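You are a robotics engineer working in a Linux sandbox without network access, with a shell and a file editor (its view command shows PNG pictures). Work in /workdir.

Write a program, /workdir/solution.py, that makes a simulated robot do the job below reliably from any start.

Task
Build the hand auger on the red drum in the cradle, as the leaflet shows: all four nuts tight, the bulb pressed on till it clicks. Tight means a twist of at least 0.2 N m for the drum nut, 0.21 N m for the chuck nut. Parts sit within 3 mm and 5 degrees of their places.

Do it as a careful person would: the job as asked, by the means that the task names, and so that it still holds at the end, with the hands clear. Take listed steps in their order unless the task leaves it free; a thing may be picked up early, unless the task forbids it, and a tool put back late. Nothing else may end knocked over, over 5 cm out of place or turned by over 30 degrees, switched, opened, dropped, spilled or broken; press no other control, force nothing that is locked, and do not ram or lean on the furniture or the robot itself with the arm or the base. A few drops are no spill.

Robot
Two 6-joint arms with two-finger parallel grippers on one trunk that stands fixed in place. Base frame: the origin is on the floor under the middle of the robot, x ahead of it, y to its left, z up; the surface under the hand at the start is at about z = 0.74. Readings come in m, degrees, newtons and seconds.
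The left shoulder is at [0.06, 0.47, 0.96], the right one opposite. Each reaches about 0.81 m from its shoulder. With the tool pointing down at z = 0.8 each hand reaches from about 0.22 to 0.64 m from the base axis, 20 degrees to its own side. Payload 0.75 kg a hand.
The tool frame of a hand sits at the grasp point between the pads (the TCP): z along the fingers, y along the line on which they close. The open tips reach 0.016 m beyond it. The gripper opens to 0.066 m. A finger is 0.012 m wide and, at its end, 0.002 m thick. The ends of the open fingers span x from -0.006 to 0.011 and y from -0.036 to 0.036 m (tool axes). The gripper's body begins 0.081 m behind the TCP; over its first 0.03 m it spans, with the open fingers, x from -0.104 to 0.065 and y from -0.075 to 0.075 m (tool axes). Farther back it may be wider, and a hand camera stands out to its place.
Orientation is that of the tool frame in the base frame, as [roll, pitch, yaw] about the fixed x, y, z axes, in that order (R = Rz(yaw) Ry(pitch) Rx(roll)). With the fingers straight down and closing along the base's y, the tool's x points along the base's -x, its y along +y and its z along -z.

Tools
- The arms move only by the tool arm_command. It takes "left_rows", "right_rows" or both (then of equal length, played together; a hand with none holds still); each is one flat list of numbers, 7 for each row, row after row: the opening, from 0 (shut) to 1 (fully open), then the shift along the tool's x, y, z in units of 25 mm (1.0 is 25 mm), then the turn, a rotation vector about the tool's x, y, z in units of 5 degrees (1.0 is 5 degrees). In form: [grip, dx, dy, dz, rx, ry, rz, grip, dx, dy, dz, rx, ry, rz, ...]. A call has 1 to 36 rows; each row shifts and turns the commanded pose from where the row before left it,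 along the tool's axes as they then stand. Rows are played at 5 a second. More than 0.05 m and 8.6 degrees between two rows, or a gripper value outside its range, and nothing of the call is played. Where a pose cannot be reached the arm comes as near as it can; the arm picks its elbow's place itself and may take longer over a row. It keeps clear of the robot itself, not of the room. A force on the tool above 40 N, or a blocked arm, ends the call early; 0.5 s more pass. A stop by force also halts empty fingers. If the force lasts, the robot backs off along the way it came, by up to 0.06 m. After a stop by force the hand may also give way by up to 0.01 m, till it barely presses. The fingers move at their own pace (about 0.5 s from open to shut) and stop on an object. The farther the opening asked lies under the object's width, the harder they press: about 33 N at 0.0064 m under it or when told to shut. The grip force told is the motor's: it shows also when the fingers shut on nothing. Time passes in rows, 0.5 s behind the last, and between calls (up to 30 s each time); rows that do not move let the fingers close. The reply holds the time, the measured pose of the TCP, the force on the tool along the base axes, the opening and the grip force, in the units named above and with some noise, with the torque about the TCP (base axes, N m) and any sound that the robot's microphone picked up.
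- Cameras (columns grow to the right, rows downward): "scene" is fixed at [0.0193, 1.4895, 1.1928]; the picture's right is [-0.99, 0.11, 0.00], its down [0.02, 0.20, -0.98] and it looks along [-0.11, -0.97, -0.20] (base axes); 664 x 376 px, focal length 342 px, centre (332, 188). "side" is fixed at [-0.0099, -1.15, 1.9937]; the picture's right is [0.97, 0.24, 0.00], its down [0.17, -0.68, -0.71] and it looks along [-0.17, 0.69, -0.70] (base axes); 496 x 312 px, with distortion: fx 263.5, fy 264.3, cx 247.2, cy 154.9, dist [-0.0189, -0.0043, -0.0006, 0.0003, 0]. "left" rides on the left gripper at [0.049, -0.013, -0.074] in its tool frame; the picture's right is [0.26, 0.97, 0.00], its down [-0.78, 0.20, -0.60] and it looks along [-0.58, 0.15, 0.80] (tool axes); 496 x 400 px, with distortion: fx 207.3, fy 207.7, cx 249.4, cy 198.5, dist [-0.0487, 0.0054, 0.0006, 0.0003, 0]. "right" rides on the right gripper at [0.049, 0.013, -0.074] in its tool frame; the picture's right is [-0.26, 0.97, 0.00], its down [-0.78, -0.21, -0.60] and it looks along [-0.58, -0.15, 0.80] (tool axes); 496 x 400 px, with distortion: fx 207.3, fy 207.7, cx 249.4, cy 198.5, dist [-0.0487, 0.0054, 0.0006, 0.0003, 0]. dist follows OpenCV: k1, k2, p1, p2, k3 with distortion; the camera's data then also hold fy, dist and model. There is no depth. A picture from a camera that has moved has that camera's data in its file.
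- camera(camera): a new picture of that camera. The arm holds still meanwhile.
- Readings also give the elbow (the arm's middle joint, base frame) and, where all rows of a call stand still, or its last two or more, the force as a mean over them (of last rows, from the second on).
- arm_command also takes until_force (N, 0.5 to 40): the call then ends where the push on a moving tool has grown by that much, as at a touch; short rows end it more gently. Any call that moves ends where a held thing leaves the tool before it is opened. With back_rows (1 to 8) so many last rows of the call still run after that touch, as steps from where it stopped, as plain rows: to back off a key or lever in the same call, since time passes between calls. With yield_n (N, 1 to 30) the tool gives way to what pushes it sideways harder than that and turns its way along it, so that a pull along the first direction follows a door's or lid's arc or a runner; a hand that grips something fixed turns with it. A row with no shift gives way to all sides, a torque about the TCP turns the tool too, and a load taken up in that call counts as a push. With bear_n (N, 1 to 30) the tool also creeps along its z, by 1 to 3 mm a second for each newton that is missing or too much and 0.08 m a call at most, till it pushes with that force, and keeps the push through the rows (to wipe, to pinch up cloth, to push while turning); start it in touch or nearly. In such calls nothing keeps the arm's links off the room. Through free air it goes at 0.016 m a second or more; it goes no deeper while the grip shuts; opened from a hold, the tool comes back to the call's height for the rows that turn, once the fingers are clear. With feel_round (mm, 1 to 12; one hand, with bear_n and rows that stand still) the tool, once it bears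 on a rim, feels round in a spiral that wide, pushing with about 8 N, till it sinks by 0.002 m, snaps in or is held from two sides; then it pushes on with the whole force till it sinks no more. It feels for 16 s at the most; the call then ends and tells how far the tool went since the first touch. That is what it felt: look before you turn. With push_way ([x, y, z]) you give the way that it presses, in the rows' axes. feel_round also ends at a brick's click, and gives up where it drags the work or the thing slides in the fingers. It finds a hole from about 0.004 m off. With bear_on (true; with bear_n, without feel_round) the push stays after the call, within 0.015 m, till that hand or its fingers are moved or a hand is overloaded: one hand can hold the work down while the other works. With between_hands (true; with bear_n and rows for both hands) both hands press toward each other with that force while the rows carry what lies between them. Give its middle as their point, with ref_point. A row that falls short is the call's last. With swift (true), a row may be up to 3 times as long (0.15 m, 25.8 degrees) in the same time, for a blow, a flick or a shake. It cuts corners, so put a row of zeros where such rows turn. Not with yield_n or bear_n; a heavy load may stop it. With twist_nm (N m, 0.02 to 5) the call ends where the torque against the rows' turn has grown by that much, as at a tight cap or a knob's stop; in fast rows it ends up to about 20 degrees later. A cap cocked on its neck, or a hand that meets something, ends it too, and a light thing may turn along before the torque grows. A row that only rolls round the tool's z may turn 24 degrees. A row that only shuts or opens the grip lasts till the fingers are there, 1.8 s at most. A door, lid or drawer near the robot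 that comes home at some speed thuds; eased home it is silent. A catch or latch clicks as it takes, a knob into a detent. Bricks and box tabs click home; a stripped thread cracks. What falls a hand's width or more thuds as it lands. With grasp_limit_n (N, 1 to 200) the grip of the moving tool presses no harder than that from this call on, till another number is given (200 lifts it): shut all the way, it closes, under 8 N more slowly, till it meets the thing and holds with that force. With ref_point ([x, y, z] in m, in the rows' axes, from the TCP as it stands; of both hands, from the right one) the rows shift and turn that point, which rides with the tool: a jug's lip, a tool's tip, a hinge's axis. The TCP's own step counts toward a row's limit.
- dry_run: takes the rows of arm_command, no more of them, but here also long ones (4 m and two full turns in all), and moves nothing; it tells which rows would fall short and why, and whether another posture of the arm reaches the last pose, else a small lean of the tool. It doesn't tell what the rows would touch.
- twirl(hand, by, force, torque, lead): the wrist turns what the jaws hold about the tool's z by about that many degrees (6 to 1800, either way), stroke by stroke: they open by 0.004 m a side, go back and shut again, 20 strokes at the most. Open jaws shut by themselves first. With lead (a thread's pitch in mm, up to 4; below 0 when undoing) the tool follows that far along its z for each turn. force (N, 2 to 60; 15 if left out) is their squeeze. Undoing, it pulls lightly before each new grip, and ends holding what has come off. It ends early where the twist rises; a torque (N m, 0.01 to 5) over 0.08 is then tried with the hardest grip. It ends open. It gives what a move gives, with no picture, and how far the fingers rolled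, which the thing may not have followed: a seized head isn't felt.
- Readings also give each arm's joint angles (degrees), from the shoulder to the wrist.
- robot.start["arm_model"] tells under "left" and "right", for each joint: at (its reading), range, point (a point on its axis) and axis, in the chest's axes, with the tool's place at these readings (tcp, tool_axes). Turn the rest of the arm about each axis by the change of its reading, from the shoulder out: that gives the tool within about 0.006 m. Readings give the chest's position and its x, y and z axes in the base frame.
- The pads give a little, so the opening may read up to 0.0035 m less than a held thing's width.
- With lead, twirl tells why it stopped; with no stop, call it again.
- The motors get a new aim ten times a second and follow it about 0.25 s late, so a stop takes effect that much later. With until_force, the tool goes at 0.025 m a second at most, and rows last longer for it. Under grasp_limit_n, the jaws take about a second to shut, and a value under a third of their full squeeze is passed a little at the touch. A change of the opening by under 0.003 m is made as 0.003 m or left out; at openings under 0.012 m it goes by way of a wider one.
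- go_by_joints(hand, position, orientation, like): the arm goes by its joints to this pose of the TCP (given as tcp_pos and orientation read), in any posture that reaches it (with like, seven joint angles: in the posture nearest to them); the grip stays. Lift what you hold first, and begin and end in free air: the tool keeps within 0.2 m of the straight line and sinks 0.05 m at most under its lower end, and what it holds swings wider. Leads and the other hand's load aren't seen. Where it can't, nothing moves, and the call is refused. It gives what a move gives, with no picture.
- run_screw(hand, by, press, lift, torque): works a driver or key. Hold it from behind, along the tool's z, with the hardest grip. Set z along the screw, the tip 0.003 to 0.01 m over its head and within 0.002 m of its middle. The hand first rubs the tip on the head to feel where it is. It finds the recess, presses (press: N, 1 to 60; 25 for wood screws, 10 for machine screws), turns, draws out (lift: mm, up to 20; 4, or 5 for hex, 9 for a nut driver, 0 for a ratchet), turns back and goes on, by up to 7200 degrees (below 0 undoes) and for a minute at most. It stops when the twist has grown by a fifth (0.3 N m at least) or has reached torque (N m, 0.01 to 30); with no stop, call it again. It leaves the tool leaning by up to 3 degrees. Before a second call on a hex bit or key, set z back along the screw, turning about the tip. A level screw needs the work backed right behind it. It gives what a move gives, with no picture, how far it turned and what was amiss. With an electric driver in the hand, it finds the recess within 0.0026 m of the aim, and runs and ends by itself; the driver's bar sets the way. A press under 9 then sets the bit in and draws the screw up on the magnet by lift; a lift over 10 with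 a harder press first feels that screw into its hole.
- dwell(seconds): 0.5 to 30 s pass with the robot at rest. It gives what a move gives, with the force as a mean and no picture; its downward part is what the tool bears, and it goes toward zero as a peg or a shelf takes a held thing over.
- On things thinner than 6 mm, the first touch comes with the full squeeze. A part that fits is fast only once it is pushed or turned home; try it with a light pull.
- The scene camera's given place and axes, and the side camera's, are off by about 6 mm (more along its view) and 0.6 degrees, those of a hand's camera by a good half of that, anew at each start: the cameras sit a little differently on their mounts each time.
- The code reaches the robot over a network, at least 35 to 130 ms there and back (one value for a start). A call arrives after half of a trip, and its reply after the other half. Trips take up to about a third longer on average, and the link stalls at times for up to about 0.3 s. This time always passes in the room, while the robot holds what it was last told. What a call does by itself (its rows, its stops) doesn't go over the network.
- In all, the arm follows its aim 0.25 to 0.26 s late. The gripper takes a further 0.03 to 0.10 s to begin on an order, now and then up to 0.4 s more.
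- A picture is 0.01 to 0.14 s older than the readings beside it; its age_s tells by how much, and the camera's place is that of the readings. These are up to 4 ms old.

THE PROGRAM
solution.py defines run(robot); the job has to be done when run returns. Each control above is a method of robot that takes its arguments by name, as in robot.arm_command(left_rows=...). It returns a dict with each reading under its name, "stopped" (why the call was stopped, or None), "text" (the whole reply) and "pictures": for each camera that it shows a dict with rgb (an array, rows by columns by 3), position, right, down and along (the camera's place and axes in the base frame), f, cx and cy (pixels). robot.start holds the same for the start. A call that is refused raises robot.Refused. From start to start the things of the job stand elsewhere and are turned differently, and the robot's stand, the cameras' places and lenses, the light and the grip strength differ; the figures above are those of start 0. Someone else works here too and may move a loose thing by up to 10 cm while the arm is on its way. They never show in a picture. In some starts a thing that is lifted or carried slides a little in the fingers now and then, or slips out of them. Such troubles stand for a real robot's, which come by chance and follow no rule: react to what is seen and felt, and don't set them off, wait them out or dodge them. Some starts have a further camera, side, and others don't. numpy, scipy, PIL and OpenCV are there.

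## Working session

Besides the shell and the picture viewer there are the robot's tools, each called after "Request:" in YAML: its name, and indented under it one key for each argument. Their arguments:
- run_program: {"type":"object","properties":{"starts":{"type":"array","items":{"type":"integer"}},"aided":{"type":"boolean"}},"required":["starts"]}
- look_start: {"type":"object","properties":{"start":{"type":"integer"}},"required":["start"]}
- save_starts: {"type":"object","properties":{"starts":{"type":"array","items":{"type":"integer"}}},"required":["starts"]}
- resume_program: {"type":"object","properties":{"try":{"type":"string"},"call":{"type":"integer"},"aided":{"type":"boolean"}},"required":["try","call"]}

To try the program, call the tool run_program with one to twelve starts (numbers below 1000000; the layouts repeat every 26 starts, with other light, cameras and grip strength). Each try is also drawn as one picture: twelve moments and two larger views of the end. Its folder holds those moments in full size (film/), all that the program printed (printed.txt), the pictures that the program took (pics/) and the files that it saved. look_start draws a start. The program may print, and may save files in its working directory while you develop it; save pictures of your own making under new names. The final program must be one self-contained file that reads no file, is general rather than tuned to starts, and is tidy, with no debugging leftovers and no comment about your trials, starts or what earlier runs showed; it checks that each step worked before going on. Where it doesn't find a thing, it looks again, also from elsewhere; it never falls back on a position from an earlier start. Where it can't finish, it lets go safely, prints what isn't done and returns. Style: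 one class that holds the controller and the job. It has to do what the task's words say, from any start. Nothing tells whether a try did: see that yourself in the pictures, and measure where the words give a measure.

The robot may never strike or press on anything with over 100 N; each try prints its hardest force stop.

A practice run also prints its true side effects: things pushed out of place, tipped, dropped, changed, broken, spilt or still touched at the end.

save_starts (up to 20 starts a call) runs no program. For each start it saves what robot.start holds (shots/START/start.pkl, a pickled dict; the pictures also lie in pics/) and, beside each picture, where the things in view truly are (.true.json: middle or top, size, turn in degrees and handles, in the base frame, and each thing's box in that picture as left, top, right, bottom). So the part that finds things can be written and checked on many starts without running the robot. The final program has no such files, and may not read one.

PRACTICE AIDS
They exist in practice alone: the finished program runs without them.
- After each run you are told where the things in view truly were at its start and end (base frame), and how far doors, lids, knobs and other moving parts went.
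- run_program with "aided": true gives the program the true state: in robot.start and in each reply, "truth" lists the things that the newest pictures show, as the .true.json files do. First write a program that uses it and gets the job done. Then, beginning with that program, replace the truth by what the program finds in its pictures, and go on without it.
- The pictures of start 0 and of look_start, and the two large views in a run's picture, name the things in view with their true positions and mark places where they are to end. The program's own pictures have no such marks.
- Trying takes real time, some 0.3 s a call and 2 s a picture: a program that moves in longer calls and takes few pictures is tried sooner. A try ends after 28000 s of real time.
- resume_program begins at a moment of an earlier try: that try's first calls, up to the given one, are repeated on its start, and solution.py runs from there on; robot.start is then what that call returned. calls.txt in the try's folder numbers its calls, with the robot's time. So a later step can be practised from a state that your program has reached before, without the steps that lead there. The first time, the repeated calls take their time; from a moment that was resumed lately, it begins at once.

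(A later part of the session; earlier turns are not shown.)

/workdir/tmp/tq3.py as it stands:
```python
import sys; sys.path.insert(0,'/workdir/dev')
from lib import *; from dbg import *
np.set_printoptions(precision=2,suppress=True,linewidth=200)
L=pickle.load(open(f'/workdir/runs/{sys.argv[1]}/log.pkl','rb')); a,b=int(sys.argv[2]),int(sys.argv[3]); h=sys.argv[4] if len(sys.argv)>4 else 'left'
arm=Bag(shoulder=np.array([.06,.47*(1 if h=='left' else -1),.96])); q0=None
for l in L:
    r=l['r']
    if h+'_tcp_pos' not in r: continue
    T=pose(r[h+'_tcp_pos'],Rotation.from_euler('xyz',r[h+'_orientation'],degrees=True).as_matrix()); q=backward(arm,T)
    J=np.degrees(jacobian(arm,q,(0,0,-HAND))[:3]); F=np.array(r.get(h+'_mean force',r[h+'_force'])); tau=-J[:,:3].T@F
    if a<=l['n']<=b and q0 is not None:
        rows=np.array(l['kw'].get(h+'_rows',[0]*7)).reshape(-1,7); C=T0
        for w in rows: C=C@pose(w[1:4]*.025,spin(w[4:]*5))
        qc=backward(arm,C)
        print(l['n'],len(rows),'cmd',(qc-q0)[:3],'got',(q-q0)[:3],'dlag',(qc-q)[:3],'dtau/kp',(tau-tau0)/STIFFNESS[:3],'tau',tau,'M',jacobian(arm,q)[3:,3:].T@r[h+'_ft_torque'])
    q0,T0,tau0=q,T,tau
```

```bash
cd /workdir; python - <<'E'
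import pickle,glob,sys,numpy as np
np.set_printoptions(precision=1,suppress=True,linewidth=200)
O=sum([pickle.load(open(f,'rb')) for f in sorted(glob.glob('/workdir/runs/017_*/out.pkl'))],[])
for m in 'AB':
    for o in O:
        if o[0]==m: print(m,o[1].round(0),'z',o[2][:,2],'rad',o[2][:,0])
E
python tmp/tq3.py 017_start0 2 24
```

```text
A [-42.  28.  71.  26.  47. -42.] z [-1.9 -0.1  0.1  0.3 -0.5  0.2  1.1 -1.  -0.7] rad [ 0.1 -1.1  0.8  0.9 -0.9 -1.4  0.6  0.9 -0.9]
A [-24.  33.  74. -37.  42.  57.] z [ 0.3  2.2 -0.9 -2.6 -0.1  2.4 -1.8 -1.1 -2.1] rad [-1.8  0.8  0.2 -0.5 -0.4  1.   1.1 -0.7 -1. ]
A [-45.  47.  42.  12.  63. -23.] z [ 2.  -6.1  0.8 -9.2  5.7  0.9  0.1  2.3  1.4] rad [ 1.9 -0.2 -1.  -1.6 -0.5  1.  -2.6  3.5 -0.7]
A [-26.  26.  75. -32.  51.  53.] z [-0.7  1.   0.3 -1.4 -0.2 -0.6 -1.7  2.   1. ] rad [ 0.4 -0.1 -0.2  0.2 -0.3  0.4 -0.4  0.3 -1.7]
A [-40.  29.  70.  -4.  49.   8.] z [ 3.  -0.8 -4.2  1.8 -1.7  0.7  2.7  0.5 -1.5] rad [-1.6  0.4 -1.   0.4  1.   1.4  0.8  0.3 -0.7]
A [-28.  41.  57. -32.  52.  52.] z [ 0.5 -0.2 -1.6 -2.3  0.6 -0.2  4.3 -2.  -0.3] rad [ 0.6  0.2 -0.5 -0.8  1.7 -0.2 -0.6  0.2 -0.2]
A [-44.  38.  58.   2.  46.  -3.] z [ 0.5 -0.6  0.3 -0.3 -0.7  0.7 -2.  -0.8 -0.4] rad [ 0.1  0.2 -0.2 -0.4  0.2  0.3 -0.   0.3  0. ]
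A [-40.  27.  80.  22.  42. -38.] z [-1.5  1.5 -0.1  1.4 -2.6  2.7 -1.2  0.3  0.6] rad [ 1.   2.2 -1.3 -0.1  0.1  1.  -0.2 -0.4 -0.1]
A [-46.  23.  81.   2.  39.  -3.] z [ 2.6 -2.7  0.2  0.2 -0.3  1.2 -1.9  1.1  0. ] rad [ 0.7 -0.   0.3  1.3 -1.1  1.9 -1.4 -0.5 -0.9]
A [-48.  31.  68.  16.  53. -33.] z [ 0.3  0.3 -0.4 -1.9  1.5  1.5 -0.8 -0.6  1.3] rad [ 0.8  0.2 -0.7 -0.2 -0.2  0.1 -0.2 -0.5  2.3]
A [-45.  28.  82.   3.  27.  -4.] z [ 1.  -0.1  0.7 -1.3  0.3 -0.2  0.3  0.2 -1.3] rad [ 1.1  0.3 -0.3 -0.8  0.2 -0.2 -0.6 -0.3 -0.1]
A [-30.  35.  63. -22.  58.  45.] z [-0.4 -2.   1.  -1.1  0.2 -2.6  4.5 -1.  -2.1] rad [ 0.3  0.7  1.3  0.  -0.8 -0.9  0.8  1.1 -1.2]
A [-51.  29.  70.  23.  52. -43.] z [-0.9 -0.3 -0.4  0.9  0.2 -0.4  1.3 -2.   0.4] rad [-0.4  0.1  0.4  0.3  0.6 -0.4  1.2 -1.2 -1.4]
A [-53.  28.  82.  29.  41. -48.] z [ 2.3 -0.8 -0.4  0.5 -0.2 -0.  -0.7  0.9  0.2] rad [ 0.4  0.   0.4  0.4 -0.6 -0.9 -0.1  0.8 -0.7]
A [-21.  30.  78. -40.  42.  62.] z [-10.4  -3.4   0.9   1.2   1.   -2.1  -0.5   1.1  -0.1] rad [-0.6 -1.  -0.   0.8  0.8 -0.2 -0.2  0.3  0. ]
A [-28.  38.  64. -29.  47.  48.] z [-3.6  3.3 -2.8 -0.1  1.5  0.8  1.3  0.5 -0.7] rad [-0.7 -0.8  0.4 -0.4  0.9  0.9  0.3  0.   0.2]
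A [-36.  33.  61. -19.  56.  34.] z [-0.7  0.3  2.2  0.4 -1.6  2.5 -1.  -1.3 -0.1] rad [-0.4 -0.  -0.3  0.  -1.2  0.1  0.7 -0.3  0.6]
A [-41.  20.  83. -14.  47.  25.] z [ 1.  -0.9  0.7 -0.8  0.2  0.9 -3.   1.1  1.1] rad [ 0.1 -0.3  0.4  0.3 -0.1 -0.7 -1.1 -0.2  1.1]
B [-42.  28.  71.  26.  47. -42.] z [ 8.5  0.3 -7.4 -0.6  1.8  1.8 -2.3  0.5  1.6] rad [ 0.3  1.9  0.  -0.2 -0.   0.1  0.2  0.1 -1. ]
B [-24.  33.  74. -37.  42.  57.] z [ 6.3 -0.2 -1.3 -0.3  0.7  0.6  0.7 -1.9 -1.3] rad [ 0.2  0.5 -0.3  0.4  0.  -0.2 -0.1 -0.9  0.4]
B [-45.  47.  42.  12.  63. -23.] z [ 0.8  0.1  2.6 -0.  -1.3 -9.4  0.4 -1.4  1.6] rad [ 0.4 -0.4  1.1  0.2 -1.2  0.7 -0.3 -0.4  0.6]
B [-26.  26.  75. -32.  51.  53.] z [ 1.8 -0.1  2.9 -1.3 -0.7  0.8  0.4 -0.2 -1.6] rad [ 0.3 -0.5  0.2  0.1 -0.6 -0.2 -0.8 -0.8  0.1]
B [-40.  29.  70.  -4.  49.   8.] z [11.  -4.1  0.4 -0.6  0.4  0.8 -0.2 -0.4 -4.6] rad [ 1.7 -2.4  0.2 -1.1 -0.4  0.7  0.8 -0.4  0.3]
B [-28.  41.  57. -32.  52.  52.] z [ 8.7  0.6  1.7  1.3 -9.6  0.9  0.   1.2  1. ] rad [-1.5 -0.6  0.5  0.4 -0.  -0.1  0.8  0.2  0.4]
B [-44.  38.  58.   2.  46.  -3.] z [ 7.6  1.1  0.1 -7.3  0.7  0.2  0.8  1.3 -0.3] rad [ 0.4 -0.6  0.6 -0.5  0.2 -0.1 -0.3  0.2 -0. ]
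B [-40.  27.  80.  22.  42. -38.] z [ 3.6  0.6 -2.3  0.9  1.2 -0.   0.8 -2.7 -1. ] rad [ 1.2 -0.7  0.2  0.2 -0.6 -0.2 -0.5 -0.1 -0.2]
B [-46.  23.  81.   2.  39.  -3.] z [ 2.8  1.8 -1.1 -0.2 -0.5  1.1  0.3  0.7 -1.1] rad [-0.3  0.5  1.   0.3 -0.5 -0.3  0.5  0.2  0.5]
B [-48.  31.  68.  16.  53. -33.] z [ 6.3 -3.5 -0.6  3.  -0.6  0.6 -0.1 -0.9 -0.1] rad [ 0.4 -0.7 -0.8  1.   0.1  0.5  0.1 -0.5 -0.1]
B [-45.  28.  82.   3.  27.  -4.] z [ 4.5 -0.3  0.6  0.5  0.2 -0.4  0.4 -0.4 -0.6] rad [-0.5 -0.6  1.1 -0.   0.4 -0.5  0.5 -0.2 -0.3]
B [-30.  35.  63. -22.  58.  45.] z [ 8.2  1.4 -2.6 -5.7 -0.1  2.2  1.  -0.1 -0.9] rad [ 0.5  0.8 -0.8 -0.4  0.2  0.1  0.2 -0.  -0.4]
B [-51.  29.  70.  23.  52. -43.] z [ 2.4 -0.4 -2.   0.5  2.6 -1.4 -0.3  0.4  0.8] rad [ 0.6  0.2 -0.3 -0.3 -0.2  0.1 -0.   0.   0.3]
B [-53.  28.  82.  29.  41. -48.] z [ 5.   0.1  2.7 -1.4 -5.2 -1.3  1.8  3.7  0.3] rad [-0.7 -0.6  1.3 -0.3 -0.2 -0.2 -0.8  0.7 -0.3]
B [-21.  30.  78. -40.  42.  62.] z [ 4.5  0.5 -5.4 -0.7  0.3  1.1  0.2  1.7  2.8] rad [-1.8  0.8  0.4  0.6  0.   0.4 -0.5  0.  -0.1]
B [-28.  38.  64. -29.  47.  48.] z [ 5.1 -1.7 -1.9  0.4  0.6 -1.6  0.9  2.3  4.3] rad [ 1.3 -0.4 -0.5 -0.9  0.6  0.1 -0.2 -0.8  1.2]
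B [-36.  33.  61. -19.  56.  34.] z [ 6.7 -2.2 -4.9  0.3  3.   1.9  1.9 -0.1 -1.6] rad [-0.  -0.3 -0.4 -0.3  0.7  0.   0.2  0.3 -0.7]
B [-41.  20.  83. -14.  47.  25.] z [ 4.1  1.8 -0.9 -0.3 -0.4  0.   1.8 -0.3 -1. ] rad [-1.  -0.4 -0.1 -0.2 -0.4 -0.2  1.2 -0.   0.1]
2 11 cmd [  8.11  21.93 -15.76] got [  8.18  22.06 -16.52] dlag [-0.07 -0.13  0.76] dtau/kp [ 0.12  0.43 -0.48] tau [ 0.13  1.91 -1.34] M [-0.08  0.22 -0.07]
3 2 cmd [-0.76 -3.46  5.88] got [-0.74 -1.07  4.88] dlag [-0.02 -2.39  1.  ] dtau/kp [-0.21 -1.03  0.67] tau [-0.03 -2.87  1.29] M [-0.08  0.27 -0.03]
4 2 cmd [ 0.53 -0.16  0.77] got [ 0.5  -0.33  1.01] dlag [ 0.03  0.17 -0.24] dtau/kp [ 0.66  0.09 -0.09] tau [ 0.47 -2.43  0.93] M [0.09 0.21 0.02]
5 2 cmd [-0.51  2.43  0.24] got [-0.31  0.29  0.2 ] dlag [-0.2   2.14  0.04] dtau/kp [-1.01  0.88 -0.2 ] tau [-0.29  1.62  0.15] M [-0.08  0.08 -0.03]
6 2 cmd [0.35 0.03 0.47] got [0.12 0.21 0.15] dlag [ 0.24 -0.17  0.32] dtau/kp [ 0.67 -0.   -0.08] tau [ 0.22  1.6  -0.17] M [ 0.04 -0.21  0.01]
7 2 cmd [-0.31 -2.31  0.61] got [ 0.   -0.47  1.4 ] dlag [-0.32 -1.84 -0.79] dtau/kp [-0.72 -1.01  0.23] tau [-0.32 -3.08  0.75] M [ 0.03 -0.07  0.01]
8 2 cmd [-0.05  2.6  -1.45] got [-0.03  0.3  -0.51] dlag [-0.02  2.3  -0.94] dtau/kp [-0.13  1.05 -0.62] tau [-0.42  1.79 -1.7 ] M [ 0.1  -0.24  0.07]
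9 2 cmd [-0.01  0.18  1.24] got [-0.06  0.19  0.09] dlag [ 0.04 -0.01  1.15] dtau/kp [ 1.06 -0.01  0.81] tau [0.37 1.76 1.51] M [-0.09  0.21 -0.03]
10 2 cmd [0.32 0.05 0.5 ] got [-0.03  0.07  0.86] dlag [ 0.36 -0.02 -0.37] dtau/kp [ 0.31 -0.08 -0.2 ] tau [0.6  1.39 0.7 ] M [-0.04 -0.11 -0.03]
11 2 cmd [ 0.08  0.06 -1.06] got [ 0.11 -0.01  0.03] dlag [-0.03  0.06 -1.09] dtau/kp [-0.39  0.02 -0.46] tau [ 0.31  1.51 -1.11] M [ 0.04 -0.16  0.01]
12 5 cmd [-0.39 -2.39 -6.08] got [-0.04 -0.37 -5.7 ] dlag [-0.35 -2.03 -0.38] dtau/kp [-0.63 -0.93 -0.22] tau [-0.16 -2.77 -1.99] M [ 0.07 -0.21  0.03]
13 2 cmd [-0.04  2.76 -0.  ] got [-0.31  0.43 -0.32] dlag [0.27 2.34 0.32] dtau/kp [-0.61  0.86  0.15] tau [-0.62  1.2  -1.38] M [ 0.07 -0.19  0.03]
14 2 cmd [0.01 0.02 3.38] got [-0.04  0.46  1.84] dlag [ 0.05 -0.44  1.54] dtau/kp [0.77 0.09 0.78] tau [-0.05  1.63  1.71] M [-0.05  0.24 -0.02]
15 2 cmd [ 0.   -2.24  1.58] got [ 0.03 -0.09  2.16] dlag [-0.02 -2.15 -0.58] dtau/kp [ 0.2  -0.92 -0.06] tau [ 0.1  -2.63  1.48] M [-0.06  0.26 -0.01]
16 2 cmd [ 0.   -0.47  0.22] got [ 0.01 -0.39  0.17] dlag [-0.01 -0.08  0.05] dtau/kp [ 0.16 -0.06 -0.22] tau [ 0.22 -2.89  0.61] M [-0.1   0.05 -0.02]
17 2 cmd [-0.   -0.07  0.43] got [ 0.   -0.1   0.18] dlag [-0.    0.03  0.25] dtau/kp [-0.57  0.08  0.24] tau [-0.21 -2.52  1.56] M [-0.01  0.25 -0.02]
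18 2 cmd [-0.   -0.    0.75] got [-0.04  0.03  0.38] dlag [ 0.04 -0.03  0.37] dtau/kp [ 0.5   0.08 -0.01] tau [ 0.17 -2.14  1.53] M [-0.09  0.26 -0.04]
19 2 cmd [-0.   -0.    0.76] got [ 0.01 -0.1   1.4 ] dlag [-0.01  0.1  -0.64] dtau/kp [-0.05 -0.12 -0.01] tau [ 0.13 -2.69  1.47] M [-0.09  0.24 -0.07]
20 2 cmd [-0.   -0.01  0.09] got [-0.03 -0.03 -0.02] dlag [0.03 0.02 0.1 ] dtau/kp [-0.8  -0.16 -0.28] tau [-0.47 -3.44  0.37] M [-0.12 -0.21 -0.07]
21 2 cmd [-0.   -0.    0.56] got [ 0.03 -0.05  0.26] dlag [-0.03  0.05  0.3 ] dtau/kp [0.89 0.26 0.35] tau [ 0.2  -2.24  1.75] M [-0.12  0.23 -0.07]
22 4 cmd [ 0.46 -0.72 -7.98] got [ 0.24 -1.22 -5.91] dlag [ 0.22  0.5  -2.07] dtau/kp [-0.03 -0.15 -0.96] tau [ 0.18 -2.92 -2.03] M [ 0.07 -0.22  0.06]
23 2 cmd [ 0.02  3.79 -0.09] got [ 0.16  2.15 -0.97] dlag [-0.14  1.64  0.88] dtau/kp [-0.3   1.    0.13] tau [-0.05  1.69 -1.53] M [ 0.07 -0.17  0.04]
24 2 cmd [0.   0.57 0.01] got [ 0.01  0.49 -0.14] dlag [-0.01  0.08  0.15] dtau/kp [ 0.44 -0.07  0.26] tau [ 0.29  1.36 -0.49] M [-0.02 -0.06 -0.03]
```

```bash
cd /workdir; ls; ls dev tmp; cat dev/mk.sh; wc -l dev/*.py; cat dev/geo.py
```

```text
dev
pics
runs
shots
solution.py
start0
tmp
dev:
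base.py
dbg.py
e1.py
e2.py
e3.py
e4.py
full.py
geo.py
hand.py
harness.py
job_0.py
job_1.py
kin.py
lib.py
mk.sh
shapefit.py
shapes.py
sight.py
t1.py

tmp:
a.png
a.py
all.txt
b.png
crop.py
d1.py
d2.py
d3.py
d4.py
ditems.pkl
ditems2.pkl
f1.py
f2.py
f3.py
f4.py
g.py
id.py
j1.py
j2.py
jd.pkl
k.py
lg.py
m.py
m0.png
m1.png
m2.png
mont.py
mounts.pkl
o.py
p1.py
p2.py
p3.py
pnp.py
s1.py
tq.py
tq2.py
tq3.py
tq4.py
v.png
v2.png
v3.png
v4.png
v_bulb.png
v_chuck.png
v_collet.png
v_grip.png
v_nut.png
v_ring.png
vs.py
zoom.py
#!/bin/sh
cd /workdir/dev
cat geo.py kin.py hand.py shapes.py sight.py > lib.py
cat lib.py job_*.py > full.py
if [ -n "$1" ]; then cat full.py harness.py $1 > ../solution.py; fi
    74 dev/base.py
    34 dev/dbg.py
    27 dev/e1.py
    18 dev/e2.py
    16 dev/e3.py
    35 dev/e4.py
   849 dev/full.py
   305 dev/geo.py
    69 dev/hand.py
    99 dev/harness.py
   272 dev/job_0.py
    57 dev/job_1.py
    65 dev/kin.py
   520 dev/lib.py
    45 dev/shapefit.py
    52 dev/shapes.py
    29 dev/sight.py
    59 dev/t1.py
  2625 total
from types import SimpleNamespace as Bag

import cv2
import numpy as np
from scipy.optimize import least_squares
from scipy.spatial import ConvexHull
from scipy.spatial.transform import Rotation

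MM = 0.001
UP = np.array([0.0, 0.0, 1.0])


# ---------------------------------------------------------------- frames

def unit(v):
    return v / np.maximum(np.linalg.norm(v, axis=-1, keepdims=True), 1e-12)


def turn(axis, degrees):
    """Rotation matrix about the x, y or z axis."""
    c, s = np.cos(np.radians(degrees)), np.sin(np.radians(degrees))
    if axis == 'x':
        return np.array([[1, 0, 0], [0, c, -s], [0, s, c]])
    if axis == 'y':
        return np.array([[c, 0, s], [0, 1, 0], [-s, 0, c]])
    return np.array([[c, -s, 0], [s, c, 0], [0, 0, 1]])


def spin(vector):
    """Rotation matrix of a rotation vector in degrees."""
    return cv2.Rodrigues(np.radians(np.asarray(vector, float)))[0]


def spin_of(rotation):
    return np.degrees(Rotation.from_matrix(rotation).as_rotvec())


def pose(position=(0, 0, 0), rotation=np.eye(3)):
    matrix = np.eye(4)
    matrix[:3, :3], matrix[:3, 3] = rotation, position
    return matrix


def inverse(matrix):
    return pose(-matrix[:3, :3].T @ matrix[:3, 3], matrix[:3, :3].T)


def carry(matrix, points):
    return np.asarray(points) @ matrix[:3, :3].T + matrix[:3, 3]


def nudged(matrix, change):
    """A pose shifted (m) and turned (degrees) about its own origin, along the outer axes."""
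    return pose(matrix[:3, 3] + change[:3], spin(change[3:6]) @ matrix[:3, :3])


def wrap(degrees, period=360):
    return (degrees + period / 2) % period - period / 2


def heading(v):
    return np.degrees(np.arctan2(v[1], v[0]))


def polar(radius, degrees, z=0.0):
    return np.array([radius * np.cos(np.radians(degrees)), radius * np.sin(np.radians(degrees)), z])


# ---------------------------------------------------------------- solids

def lathe(outline, at=(0, 0, 0)):
    """A solid of revolution about z from a closed (radius, height) outline in mm."""
    return Bag(outline=np.array(outline, float) * MM, at=np.array(at, float) * MM)


def hull(corners):
    """A convex solid from its corners in mm."""
    points = np.array(corners, float) * MM
    convex = ConvexHull(points)
    edges = []
    for face, (simplex, neighbours) in enumerate(zip(convex.simplices, convex.neighbors)):
        for k, other in enumerate(neighbours):
            if other > face and convex.equations[face, :3] @ convex.equations[other, :3] < 0.995:
                edges.append((*points[np.delete(simplex, k)], convex.equations[face, :3], convex.equations[other, :3]))
    return Bag(outline=None, planes=np.unique(convex.equations.round(7), axis=0), edges=np.array(edges), points=points)


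def wire(*lines):
    """Bare straight edges between corners in mm, which hide nothing."""
    return Bag(outline=None, planes=None, lines=np.array(lines, float) * MM)


def cast(shape, origin, rays):
    """Distance along each unit ray to the first surface of a shape (a list of solids)."""
    nearest = np.full(len(rays), np.inf)
    with np.errstate(all='ignore'):
        for solid in shape:
            if solid.outline is None and solid.planes is None:
                continue
            if solid.outline is None:
                slope = rays @ solid.planes[:, :3].T
                t = -(solid.planes[:, :3] @ origin + solid.planes[:, 3]) / slope
                enter, leave = np.where(slope < 0, t, 0).max(1), np.where(slope >= 0, t, np.inf).min(1)
                nearest = np.minimum(nearest, np.where((enter < leave) & (enter > 0), enter, np.inf))
                continue
            o = origin - solid.at
            a, b, c = (rays[:, :2] ** 2).sum(1), rays[:, :2] @ o[:2], o[:2] @ o[:2]
            for (r0, z0), (r1, z1) in zip(solid.outline, np.roll(solid.outline, -1, 0)):
                if z0 == z1:
                    t = (z0 - o[2]) / rays[:, 2]
                    square = a * t * t + 2 * b * t + c
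                    hits = [(t, (square - r0 * r0) * (square - r1 * r1) <= 0)]
                elif r0 or r1:
                    k = (r1 - r0) / (z1 - z0)
                    u, v = k * rays[:, 2], r0 + k * (o[2] - z0)
                    root = np.sqrt((b - u * v) ** 2 - (a - u * u) * (c - v * v))
                    both = [(u * v - b + s * root) / (a - u * u) for s in (-1, 1)]
                    hits = [(t, (o[2] + t * rays[:, 2] - z0) * (o[2] + t * rays[:, 2] - z1) <= 0) for t in both]
                else:
                    continue
                for t, valid in hits:
                    nearest = np.where(valid & (t > 0) & (t < nearest), t, nearest)
    return nearest


def edge_points(shape, eye, spacing):
    """Points and tangents on the creases and limbs of a shape as it is seen from the eye."""
    points, tangents = [], []

    def line(a, b):
        count = int(np.linalg.norm(np.cross(b - a, unit(a - eye))) / spacing + 0.5)
        if count:
            points.append(a + np.outer((np.arange(count) + 0.5) / count, b - a))
            tangents.append(np.tile(unit(b - a), (count, 1)))

    for solid in shape:
        if solid.outline is None and solid.planes is None:
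            for a, b in solid.lines:
                line(a, b)
            continue
        if solid.outline is None:
            for a, b, one, two in solid.edges:
                facing = one @ (eye - a), two @ (eye - a)
                if max(facing) > 0 and (min(facing) < 0 or one @ two < 0.6):
                    line(a, b)
            continue
        o = eye - solid.at
        for (r0, z0), (r1, z1) in zip(solid.outline, np.roll(solid.outline, -1, 0)):
            if r0:
                angles = np.linspace(0, 2 * np.pi, max(10, int(2 * np.pi * r0 / spacing)), endpoint=False)
                ring = np.c_[np.cos(angles), np.sin(angles), 0 * angles]
                points.append(solid.at + r0 * ring + z0 * UP)
                tangents.append(np.cross(UP, ring))
            if z1 > z0 and (r0 or r1):
                cosine = (r0 + (r1 - r0) / (z1 - z0) * (o[2] - z0)) / max(np.hypot(o[0], o[1]), 1e-9)
                for side in (-1, 1) if abs(cosine) < 1 else ():
                    angle = heading(o) + side * np.degrees(np.arccos(cosine))
                    line(solid.at + polar(r0, angle, z0), solid.at + polar(r1, angle, z1))
    return np.vstack(points), np.vstack(tangents)


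# ---------------------------------------------------------------- pictures

def make_view(picture):
    """A picture with its lens and its camera's pose as read."""
    rotation = Rotation.from_matrix(np.array([picture['right'], picture['down'], picture['along']]).T).as_matrix()
    return Bag(rgb=np.asarray(picture['rgb']).astype(np.float32), pose=pose(picture['position'], rotation),
               focal=np.array([picture['f'], picture.get('fy', picture['f'])]),
               centre=np.array([picture['cx'], picture['cy']]), dist=np.array(picture.get('dist', np.zeros(5)), float))


def distort(view, xy):
    k1, k2, p1, p2, k3 = view.dist
    x, y = xy[..., 0], xy[..., 1]
    r = np.minimum(x * x + y * y, 4)
    scale = 1 + r * (k1 + r * (k2 + r * k3))
    return np.stack([x * scale + 2 * p1 * x * y + p2 * (r + 2 * x * x), y * scale + 2 * p2 * x * y + p1 * (r + 2 * y * y)], -1)


def project(view, points):
    """Pixels of points that are given in the camera's frame."""
    return distort(view, points[..., :2] / np.maximum(points[..., 2:], 1e-4)) * view.focal + view.centre - 0.5


def rays_of(view, pixels):
    wanted = (np.asarray(pixels, float) + 0.5 - view.centre) / view.focal
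    xy = wanted
    for _ in range(6):
        xy = xy + wanted - distort(view, xy)
    return unit(np.concatenate([xy, np.ones_like(xy[..., :1])], -1))


def sample(image, pixels):
    flat = np.asarray(pixels, np.float32).reshape(len(pixels), -1, 2)
    values = cv2.remap(image, flat, None, cv2.INTER_LINEAR, borderMode=cv2.BORDER_REPLICATE)
    return values.reshape(pixels.shape[:-1] + image.shape[2:])


def depth_of(things, rays):
    """Distance to the nearest of some (shape, pose in the camera's frame) along each ray."""
    depth = np.full(len(rays), np.inf)
    for shape, place in things:
        depth = np.minimum(depth, cast(shape, inverse(place)[:3, 3], rays @ place[:3, :3]))
    return depth


def contour(view, shape, place, screens=(), step=2.5):
    """The visible edges of a shape at a pose in the camera's frame; screens may hide some of them."""
    eye = inverse(place)[:3, 3]
    local, tangents = edge_points(shape, eye, step * np.linalg.norm(eye) / view.focal[0])
    points = carry(place, local)
    pixels = project(view, points)
    along = project(view, carry(place, local + 1e-4 * tangents)) - pixels
    normals = unit(along[:, ::-1] * [1, -1])
    reach = np.linalg.norm(points, axis=1)
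    keep = (points[:, 2] > 0.01) & (pixels > 4).all(1) & (pixels < np.array(view.rgb.shape[1::-1]) - 5).all(1)
    index = np.flatnonzero(keep)
    local, pixels, normals, reach = local[keep], pixels[keep], normals[keep], reach[keep]
    offsets = np.array([-0.1, 0.1, -1.5, 1.5])
    rays = rays_of(view, pixels + offsets[:, None, None] * normals).reshape(-1, 3)
    own = depth_of([(shape, place)], rays).reshape(4, -1) - reach
    other = depth_of(screens, rays).reshape(4, -1) - reach
    slack = 0.004 * reach + 0.3 * MM
    keep = (own[:2].max(0) > -slack) & (other.min(0) > -3 * MM)
    side = np.isinf(own[1]).astype(int) - np.isinf(own[0])
    inner = (side == 0) & np.isfinite(own).any(0)
    keep &= ~inner | np.isfinite(own).all(0)
    normals = normals * np.where(side < 0, -1, 1)[:, None]
    return Bag(local=local[keep], pixels=pixels[keep], normals=normals[keep], outer=~inner[keep], index=index[keep])


def edge_strength(view, pixels, normals, reach):
    """Colour slope across each edge point, every half pixel within reach of it."""
    steps = np.arange(-reach - 1, reach + 1.01, 0.5)
    line = pixels[:, None] + steps[:, None] * normals[:, None]
    aside = normals[:, None, ::-1] * [1, -1]
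    colours = sum(sample(view.rgb, line + k * aside) for k in (-0.9, 0, 0.9)) / 3
    slope = (colours[:, 4:] + colours[:, 3:-1] - colours[:, 1:-3] - colours[:, :-4]) / 3
    return steps[2:-2], np.linalg.norm(slope, axis=2)


def match_edges(view, edges, reach):
    """For each edge point the offset to the picture's likeliest edge, and how much to trust it."""
    steps, strength = edge_strength(view, edges.pixels, edges.normals, np.ceil(reach) + 1)
    left, middle, right = strength[:, :-2], strength[:, 1:-1], strength[:, 2:]
    score = ((middle >= left) & (middle > right)) * middle / (middle + 25) * np.exp(-(steps[1:-1] / reach) ** 2)
    rows, best = np.arange(len(score)), score.argmax(1)
    a, b, c = left[rows, best], middle[rows, best], right[rows, best]
    offset = steps[1:-1][best] + 0.25 * (a - c) / np.minimum(a - 2 * b + c, -1e-6)
    trust = (score[rows, best] > 0) * np.clip((b - 4) / 12, 0, 1)
    return np.where(trust > 0, offset, 0), trust


def fit(layout, spread, reaches=(5, 3, 2, 1.5, 1.5), start=None):
    """Fits parameters so that modelled edges meet those in the pictures.

    layout(x) lists (view, shape, pose in the camera's frame, screens); spread is each parameter's prior deviation from zero.
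    """
    spread = np.array(spread, float)
    x = np.zeros(len(spread)) if start is None else np.array(start, float)
    result = Bag(x=x, score=0.0, scores=[], count=0, error=spread, covariance=np.diag(spread ** 2))
    for reach in reaches:
        items = layout(x)
        varied = [layout(x + 0.01 * spread * e) for e in np.eye(len(x))]
        slopes, offsets, weights, scores = [], [], [], []
        for k, (view, shape, place, screens) in enumerate(items):
            edges = contour(view, shape, place, screens)
            if len(edges.local) < 3:
                scores.append(0.0)
                continue
            offset, trust = match_edges(view, edges, reach)
            moved = np.array([project(view, carry(other[k][2], edges.local)) for other in varied])
            slopes.append(((moved - edges.pixels) * edges.normals).sum(2).T / 0.01)
            offsets.append(offset)
            weights.append(trust * np.where(edges.outer, 1.0, 0.4))
            scores.append(np.average(trust * (abs(offset) < 1), weights=np.where(edges.outer, 1.0, 0.2)))
        if not slopes:
            return result
        slope, offset, weight = np.vstack(slopes), np.concatenate(offsets), np.concatenate(weights)
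        step = np.zeros(len(x))
        for scale in np.array([1, 0.6, 0.4, 0.3, 0.3]) * reach:
            w = weight / (1 + ((offset - slope @ step) / scale) ** 2) ** 2
            normal = slope.T @ (slope * w[:, None]) + np.eye(len(x))
            step = np.linalg.solve(normal, slope.T @ (w * offset) - x / spread)
        x = x + step * spread
        covariance = np.linalg.inv(normal) * np.outer(spread, spread)
        result = Bag(x=x, score=float(np.mean(scores)), scores=scores, count=len(offset), error=np.sqrt(np.diag(covariance)),
                     covariance=covariance, rms=np.sqrt(np.average((offset - slope @ step) ** 2, weights=w + 1e-9)))
    return result


def best_shift(view, edges, reach):
    """The shift in the picture, within reach, that lays the edge points best on edges."""
    smooth = cv2.GaussianBlur(view.rgb, (0, 0), 1.0)
    dx, dy = cv2.Sobel(smooth, -1, 1, 0) / 8, cv2.Sobel(smooth, -1, 0, 1) / 8
    pad = reach + 1
    dx, dy = (cv2.copyMakeBorder(d, pad, pad, pad, pad, cv2.BORDER_CONSTANT) for d in (dx, dy))
    total = np.zeros((2 * reach + 1,) * 2)
    for (u, v), (nx, ny), outer in zip(edges.pixels.round().astype(int) + 1, edges.normals, edges.outer):
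        window = slice(v, v + 2 * reach + 1), slice(u, u + 2 * reach + 1)
        across = np.linalg.norm(dx[window] * nx + dy[window] * ny, axis=2)
        along = np.linalg.norm(dx[window] * ny - dy[window] * nx, axis=2)
        total += (1.0 if outer else 0.4) * np.maximum(across - along, 0) / (across + 8)
    v, u = np.unravel_index(total.argmax(), total.shape)
    return np.array([u, v]) - reach, total.max() / max(np.where(edges.outer, 1.0, 0.4).sum(), 1)
```

```bash
cd /workdir; cat dev/kin.py dev/hand.py dev/shapes.py dev/sight.py
```

```text
# ---------------------------------------------------------------- the arms

UPPER_ARM, FOREARM, HAND = np.array([0.0595, 0.0, 0.3]), 0.3, 0.1997
LOWEST = np.array([-170, -100, 16, -170, 8, -172.0])
HIGHEST = np.array([170, 68, 150, 170, 123, 172.0])
FRICTION = np.array([0.14, 1.1, 0.48, 0.17, 0.27, 0.2])
SAG = np.array([0, 2.3, 0.7, 1.0, -1.0, 0])
STIFFNESS = np.radians([43, 265, 227, 20, 37, 10.4])
DOWN = np.diag([-1.0, 1.0, -1.0])
OPENING = 0.066


def chain(arm, q):
    """The elbow, the wrist, the six joint axes and the tool's pose at some joint angles."""
    waist = turn('z', q[0])
    elbow = arm.shoulder + waist @ turn('y', q[1]) @ UPPER_ARM
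    forearm = waist @ turn('y', q[1] + q[2]) @ turn('z', q[3])
    wrist = elbow + FOREARM * forearm[:, 2]
    tool = forearm @ turn('y', q[4]) @ turn('z', q[5])
    axes = np.array([UP, waist[:, 1], waist[:, 1], forearm[:, 2], forearm[:, 1], tool[:, 2]])
    return elbow, wrist, axes, pose(wrist + HAND * tool[:, 2], tool)


def forward(arm, q):
    return chain(arm, q)[3]


def jacobian(arm, q, point=(0, 0, 0)):
    """Shift (m) of a point of the tool and turn (degrees) of the tool for a degree of each joint."""
    elbow, wrist, axes, tool = chain(arm, q)
    levers = carry(tool, point) - np.array([arm.shoulder, arm.shoulder, elbow, wrist, wrist, wrist])
    return np.vstack([np.radians(np.cross(axes, levers)).T, axes.T])


def backward(arm, tool):
    """Joint angles for a tool pose, or None where the arm is too short."""
    wrist = tool[:3, 3] - HAND * tool[:3, 2] - arm.shoulder
    upper, kink = np.linalg.norm(UPPER_ARM), np.arctan2(UPPER_ARM[0], UPPER_ARM[2])
    cosine = (wrist @ wrist - upper ** 2 - FOREARM ** 2) / (2 * upper * FOREARM)
    if abs(cosine) > 1:
        return None
    bend = np.arccos(cosine)
    lean = np.arctan2(np.hypot(wrist[0], wrist[1]), wrist[2]) - np.arctan2(FOREARM * np.sin(bend), upper + FOREARM * cosine)
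    waist, shoulder, elbow = heading(wrist), np.degrees(lean - kink), np.degrees(bend + kink)
    rest = (turn('z', waist) @ turn('y', shoulder + elbow)).T @ tool[:3, :3]
    return np.array([waist, shoulder, elbow, heading(rest[:2, 2]), np.degrees(np.arccos(np.clip(rest[2, 2], -1, 1))),
                     heading([-rest[2, 0], rest[2, 1]])])


def attitude(azimuth, tilt, roll=0.0):
    """A tool that points down, leant by tilt so that its fingers point toward the azimuth, then rolled."""
    return turn('z', azimuth) @ turn('y', -tilt) @ DOWN @ turn('z', roll)


def between(a, b, share):
    change = spin_of(b[:3, :3] @ a[:3, :3].T)
    return nudged(a, share * np.r_[b[:3, 3] - a[:3, 3], change])


def apart(a, b):
    """Distance (m) and angle (degrees) between two poses."""
    cosine = (np.trace(a[:3, :3].T @ b[:3, :3]) - 1) / 2
    return np.linalg.norm(a[:3, 3] - b[:3, 3]), np.degrees(np.arccos(np.clip(cosine, -1, 1)))


# ---------------------------------------------------------------- the gripper

FINGERS = [[hull([(x, side * y, z) for x, y, z in [(-3.1, 0, 16), (6.65, 0, 16), (-3.1, 1.9, 16), (6.65, 1.9, 16),
                                                    (-27, 6.6, -50), (22, 6.6, -50), (-27, 31, -50), (20, 31, -50)]]),
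            hull([(x, side * y, z) for x, z in [(12, -24), (27, -33), (32, -42), (30, -51), (24, -75), (-22, -75), (-27, -50)]
                  for y in (1.6 - z / 10, 34)])] for side in (1, -1)]
FINGER_EDGES = [[wire([(-3.75, side * 0.13, 14.2), (-19, side * 4.4, -28)], [(-0.7, 0, 16), (4.2, 0, 16)],
                      [(7.2, side * 3.2, 13.1), (11.7, side * 13.1, -9.2)])] for side in (1, -1)]


def box_points(x, y, z, spacing):
    """Points (m) on the faces of a box whose spans are given in mm."""
    lines = [np.linspace(low, high, int(np.ceil(abs(high - low) / spacing)) + 1) for low, high in (x, y, z)]
    points = np.stack(np.meshgrid(*lines), -1).reshape(-1, 3)
    return points[((points == points.min(0)) | (points == points.max(0))).any(1)] * MM


def finger_points():
    depths = [-75, -50, -33, -20, 16]
    bounds = [(-22, -27, -21, -16.1, -3.1), (24, 32, 27, 13.9, 6.7), (9, 6.6, 4.9, 3.6, 0), (34, 34, 25, 17.9, 1.9)]
    slices = []
    for z in (16, 12, 8, 3, -2, -8, -14, -20, -27, -34, -42, -50, -62, -75):
        x0, x1, y0, y1 = (np.interp(z, depths, bound) for bound in bounds)
        slices.append(box_points((x0, x1), (y0, y1), (z, z), 6 if z > -25 else 11))
    return np.vstack(slices)


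FINGER_POINTS = finger_points()
BODY_POINTS = np.vstack([box_points(*spans, 12) for spans in [
    ((-15, 33), (-75, 75), (-105, -75)), ((-40, 25), (-25, 25), (-225, -105)),
    ((-110, -40), (-21, 21), (-140, -85)), ((42, 66), (-24, 24), (-92, -69))]])


def hand_points(opening):
    finger = FINGER_POINTS + [0, opening / 2, 0]
    return np.vstack([finger, finger * [1, -1, 1], BODY_POINTS])


def finger_places(mount, opening):
    """The poses of the two fingers in the hand camera's frame."""
    return [inverse(mount) @ pose([0, side * opening / 2, 0]) for side in (1, -1)]


def fit_mount(views, mount):
    """The hand camera's true pose on the tool, from pictures of the fingers at several openings, the widest first."""
    def moved(x):
        return nudged(mount, np.r_[x[:3] * MM, x[3:]])

    def layout(x):
        return [(view, shape, place, ()) for view in views
                for shape, place in zip(FINGER_EDGES, finger_places(moved(x), view.opening))]

    wide, narrow = (cv2.GaussianBlur(view.rgb, (0, 0), 1) + 1 for view in views[:2])
    gain = np.median((narrow / wide).reshape(-1, 3), axis=0)
    change = np.minimum(4 * np.linalg.norm(narrow / gain - wide, axis=2), 100).astype(np.float32)
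    tip, seen = np.array([0.002, 0, 0.016]), []
    for view, shape, place, _ in layout(np.zeros(6))[2:4]:
        shift = best_shift(Bag(rgb=cv2.merge([change] * 3)), contour(view, shape, place), 16)[0]
        seen.append(project(view, carry(place, tip)) + shift)
    spread = np.array([3, 3, 3, 0.2, 0.2, 0.2])
    rough = least_squares(lambda x: np.r_[(np.array([project(view, carry(place, tip)) for view, _, place, _ in layout(x)[2:4]])
                                           - seen).ravel(), x / spread], np.zeros(6)).x
    found = fit(layout, 2 * spread, (3, 2, 1.5, 1.2), rough)
    return moved(found.x), found.score


PAD = np.array([0.001, 0.0, 0.007])


# ---------------------------------------------------------------- the parts (mm, from the middle of each one's foot)

TABLE, RIM, STUD_CIRCLE = 0.740, 0.803, 82.0
LUGS = (0, 120, 240)


def lug(azimuth, low, high):
    outline = [(65.6, 11.7), (65.6, -11.7)] + [polar(9.7, angle)[:2] + [STUD_CIRCLE, 0] for angle in (-90, -45, 0, 45, 90)]
    return hull([turn('z', azimuth) @ [x, y, z] for x, y in outline for z in (low, high)])


def kind(name, shape, posts):
    """A kind of part; posts are upright cylinders (x, y, radius, foot, top) that hold it, for keeping clear."""
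    return Bag(name=name, shape=shape, posts=np.array(posts, float) * MM)


def around(radius, low, high):
    return [(*polar(STUD_CIRCLE, azimuth)[:2], radius, low, high) for azimuth in LUGS]


DRUM = kind('drum',
            [lathe([(0, -18.5), (66.9, -18.5), (66.9, 0), (64.7, 0), (64.7, -16.5), (0, -16.5)])]
            + [lug(azimuth, -5.5, 0) for azimuth in LUGS]
            + [lathe([(0, 0), (2.65, 0), (2.65, 18.6), (1.95, 19.3), (0, 19.3)], polar(STUD_CIRCLE, azimuth)) for azimuth in LUGS],
            [(0, 0, 67, -63, 0), (0, 0, 85, -63, -20), (0, 70, 45, -63, -50), (0, -70, 45, -63, -50)]
            + around(11, -6, 0) + around(3, 0, 19.5))
COIL = kind('coil',
            [lathe([(38.6, 0), (59.4, 0), (61.2, 1.7), (61.2, 28.6), (59.4, 30.3), (38.6, 30.3)]),
             lathe([(0, 58), (2.6, 58), (2.6, 196), (0, 196)])],
            [(0, 0, 64, 0, 31), (0, 0, 40, 30, 42), (0, 0, 20, 30, 54), (0, 0, 3.2, 0, 196)])
COVER = kind('cover',
             [lathe([(0, 0), (67, 0), (67, 15.3), (18.5, 50.3), (18.5, 54.7), (12.1, 54.7), (12.1, 110.5), (9.6, 110.5),
                     (9.6, 125.9), (4, 125.9), (4, 90), (0, 90)])]
             + [lug(azimuth, 0, 4.3) for azimuth in LUGS]
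             + [lathe([(0, 4.3), (3.4, 4.3), (3.4, 4.31), (0, 4.31)], polar(STUD_CIRCLE, azimuth)) for azimuth in LUGS],
             [(0, 0, radius, 0, 15.3 + 0.72 * (69 - radius)) for radius in (67, 62, 56, 48, 38, 28)]
             + [(0, 0, 18.5, 0, 55), (0, 0, 12.1, 0, 111), (0, 0, 9.6, 0, 126)] + around(10, 0, 4.5))
RING = kind('ring', [lathe([(12.7, 0), (21, 0), (21, 8.3), (12.7, 8.3)])], [(0, 0, 21, 0, 8.5)])
GRIP = kind('grip',
            [lathe([(12.9, 0), (19.1, 0), (19.1, 45), (12.9, 45)]),
             hull([(x, side * y, z) for x, low, high in ((16.5, 11.6, 42.4), (114.5, 0, 25.7)) for side in (1, -1)
                   for y, z in ((11.3, low + 1.5), (11.3, high - 1.5), (9.8, low), (9.8, high))])],
            [(0, 0, 19.3, 0, 45.5)] + [(x, 0, 13, 13 - 0.13 * x, 46 - 0.16 * x) for x in range(26, 110, 10)])
COLLET = kind('collet', [lathe([(3.2, 0), (7.9, 0), (7.9, 9.3), (6.4, 14), (3.2, 14)])], [(0, 0, 8, 0, 14)])
NUT = kind('nut', [lathe([(3.2, 0), (6.4, 0), (6.4, 5.7), (11.6, 5.7), (12.45, 6.5), (12.45, 14.1), (11.6, 15), (3.2, 15)])],
           [(0, 0, 12.5, 5.7, 15), (0, 0, 6.5, 0, 6)])
CHUCK = kind('chuck', [lathe([(3.8, 0), (15.1, 0), (16, 0.9), (16, 28.8), (8.9, 35.9), (3.8, 35.9)])],
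             [(0, 0, 16, 0, 31), (0, 0, 12, 0, 36)])
BULB = kind('bulb', [lathe([(0, 0), (6.7, 0), (6.7, 12.7), (5.3, 12.7), (9, 22), (11.5, 30), (10.4, 38), (5.4, 45.1), (0, 45.1)])],
            [(0, 0, 7, 0, 20), (0, 0, 12, 20, 47)])


def aimed(view, place, shift):
    """A pose swung about the camera so that it moves by some pixels in the picture."""
    middle = place[:3, 3]
    axis = np.cross(unit(middle), rays_of(view, project(view, middle) + shift))
    return pose(rotation=spin(np.degrees(axis))) @ place


def edge_score(view, edges):
    if edges.outer.sum() < 8:
        return 0.0
    offset, trust = match_edges(view, edges, 2)
    return (trust * (abs(offset) < 1.5))[edges.outer].mean()


def sight(view, shape, place, reach, yaws=(0,)):
    """A large thing's pose in the camera's frame, from a guess that may be off by reach pixels and by one of some yaws."""
    edges = contour(view, shape, place, view.screens, 5)
    if len(edges.local) < 20:
        return None
    place = aimed(view, place, best_shift(view, edges, reach)[0])
    spread = [0.01, 0.01, 0.015, 4, 4, 4]
    for reaches in ((6, 4), (4, 3, 2, 1.5, 1.5)):
        turned = [place @ pose(rotation=turn('z', yaw)) for yaw in yaws]
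        place = max(turned, key=lambda guess: edge_score(view, contour(view, shape, guess, view.screens, 4)))
        found = fit(lambda x: [(view, shape, nudged(place, x), view.screens)], spread, reaches)
        found.place = place = nudged(place, found.x)
    return found
```

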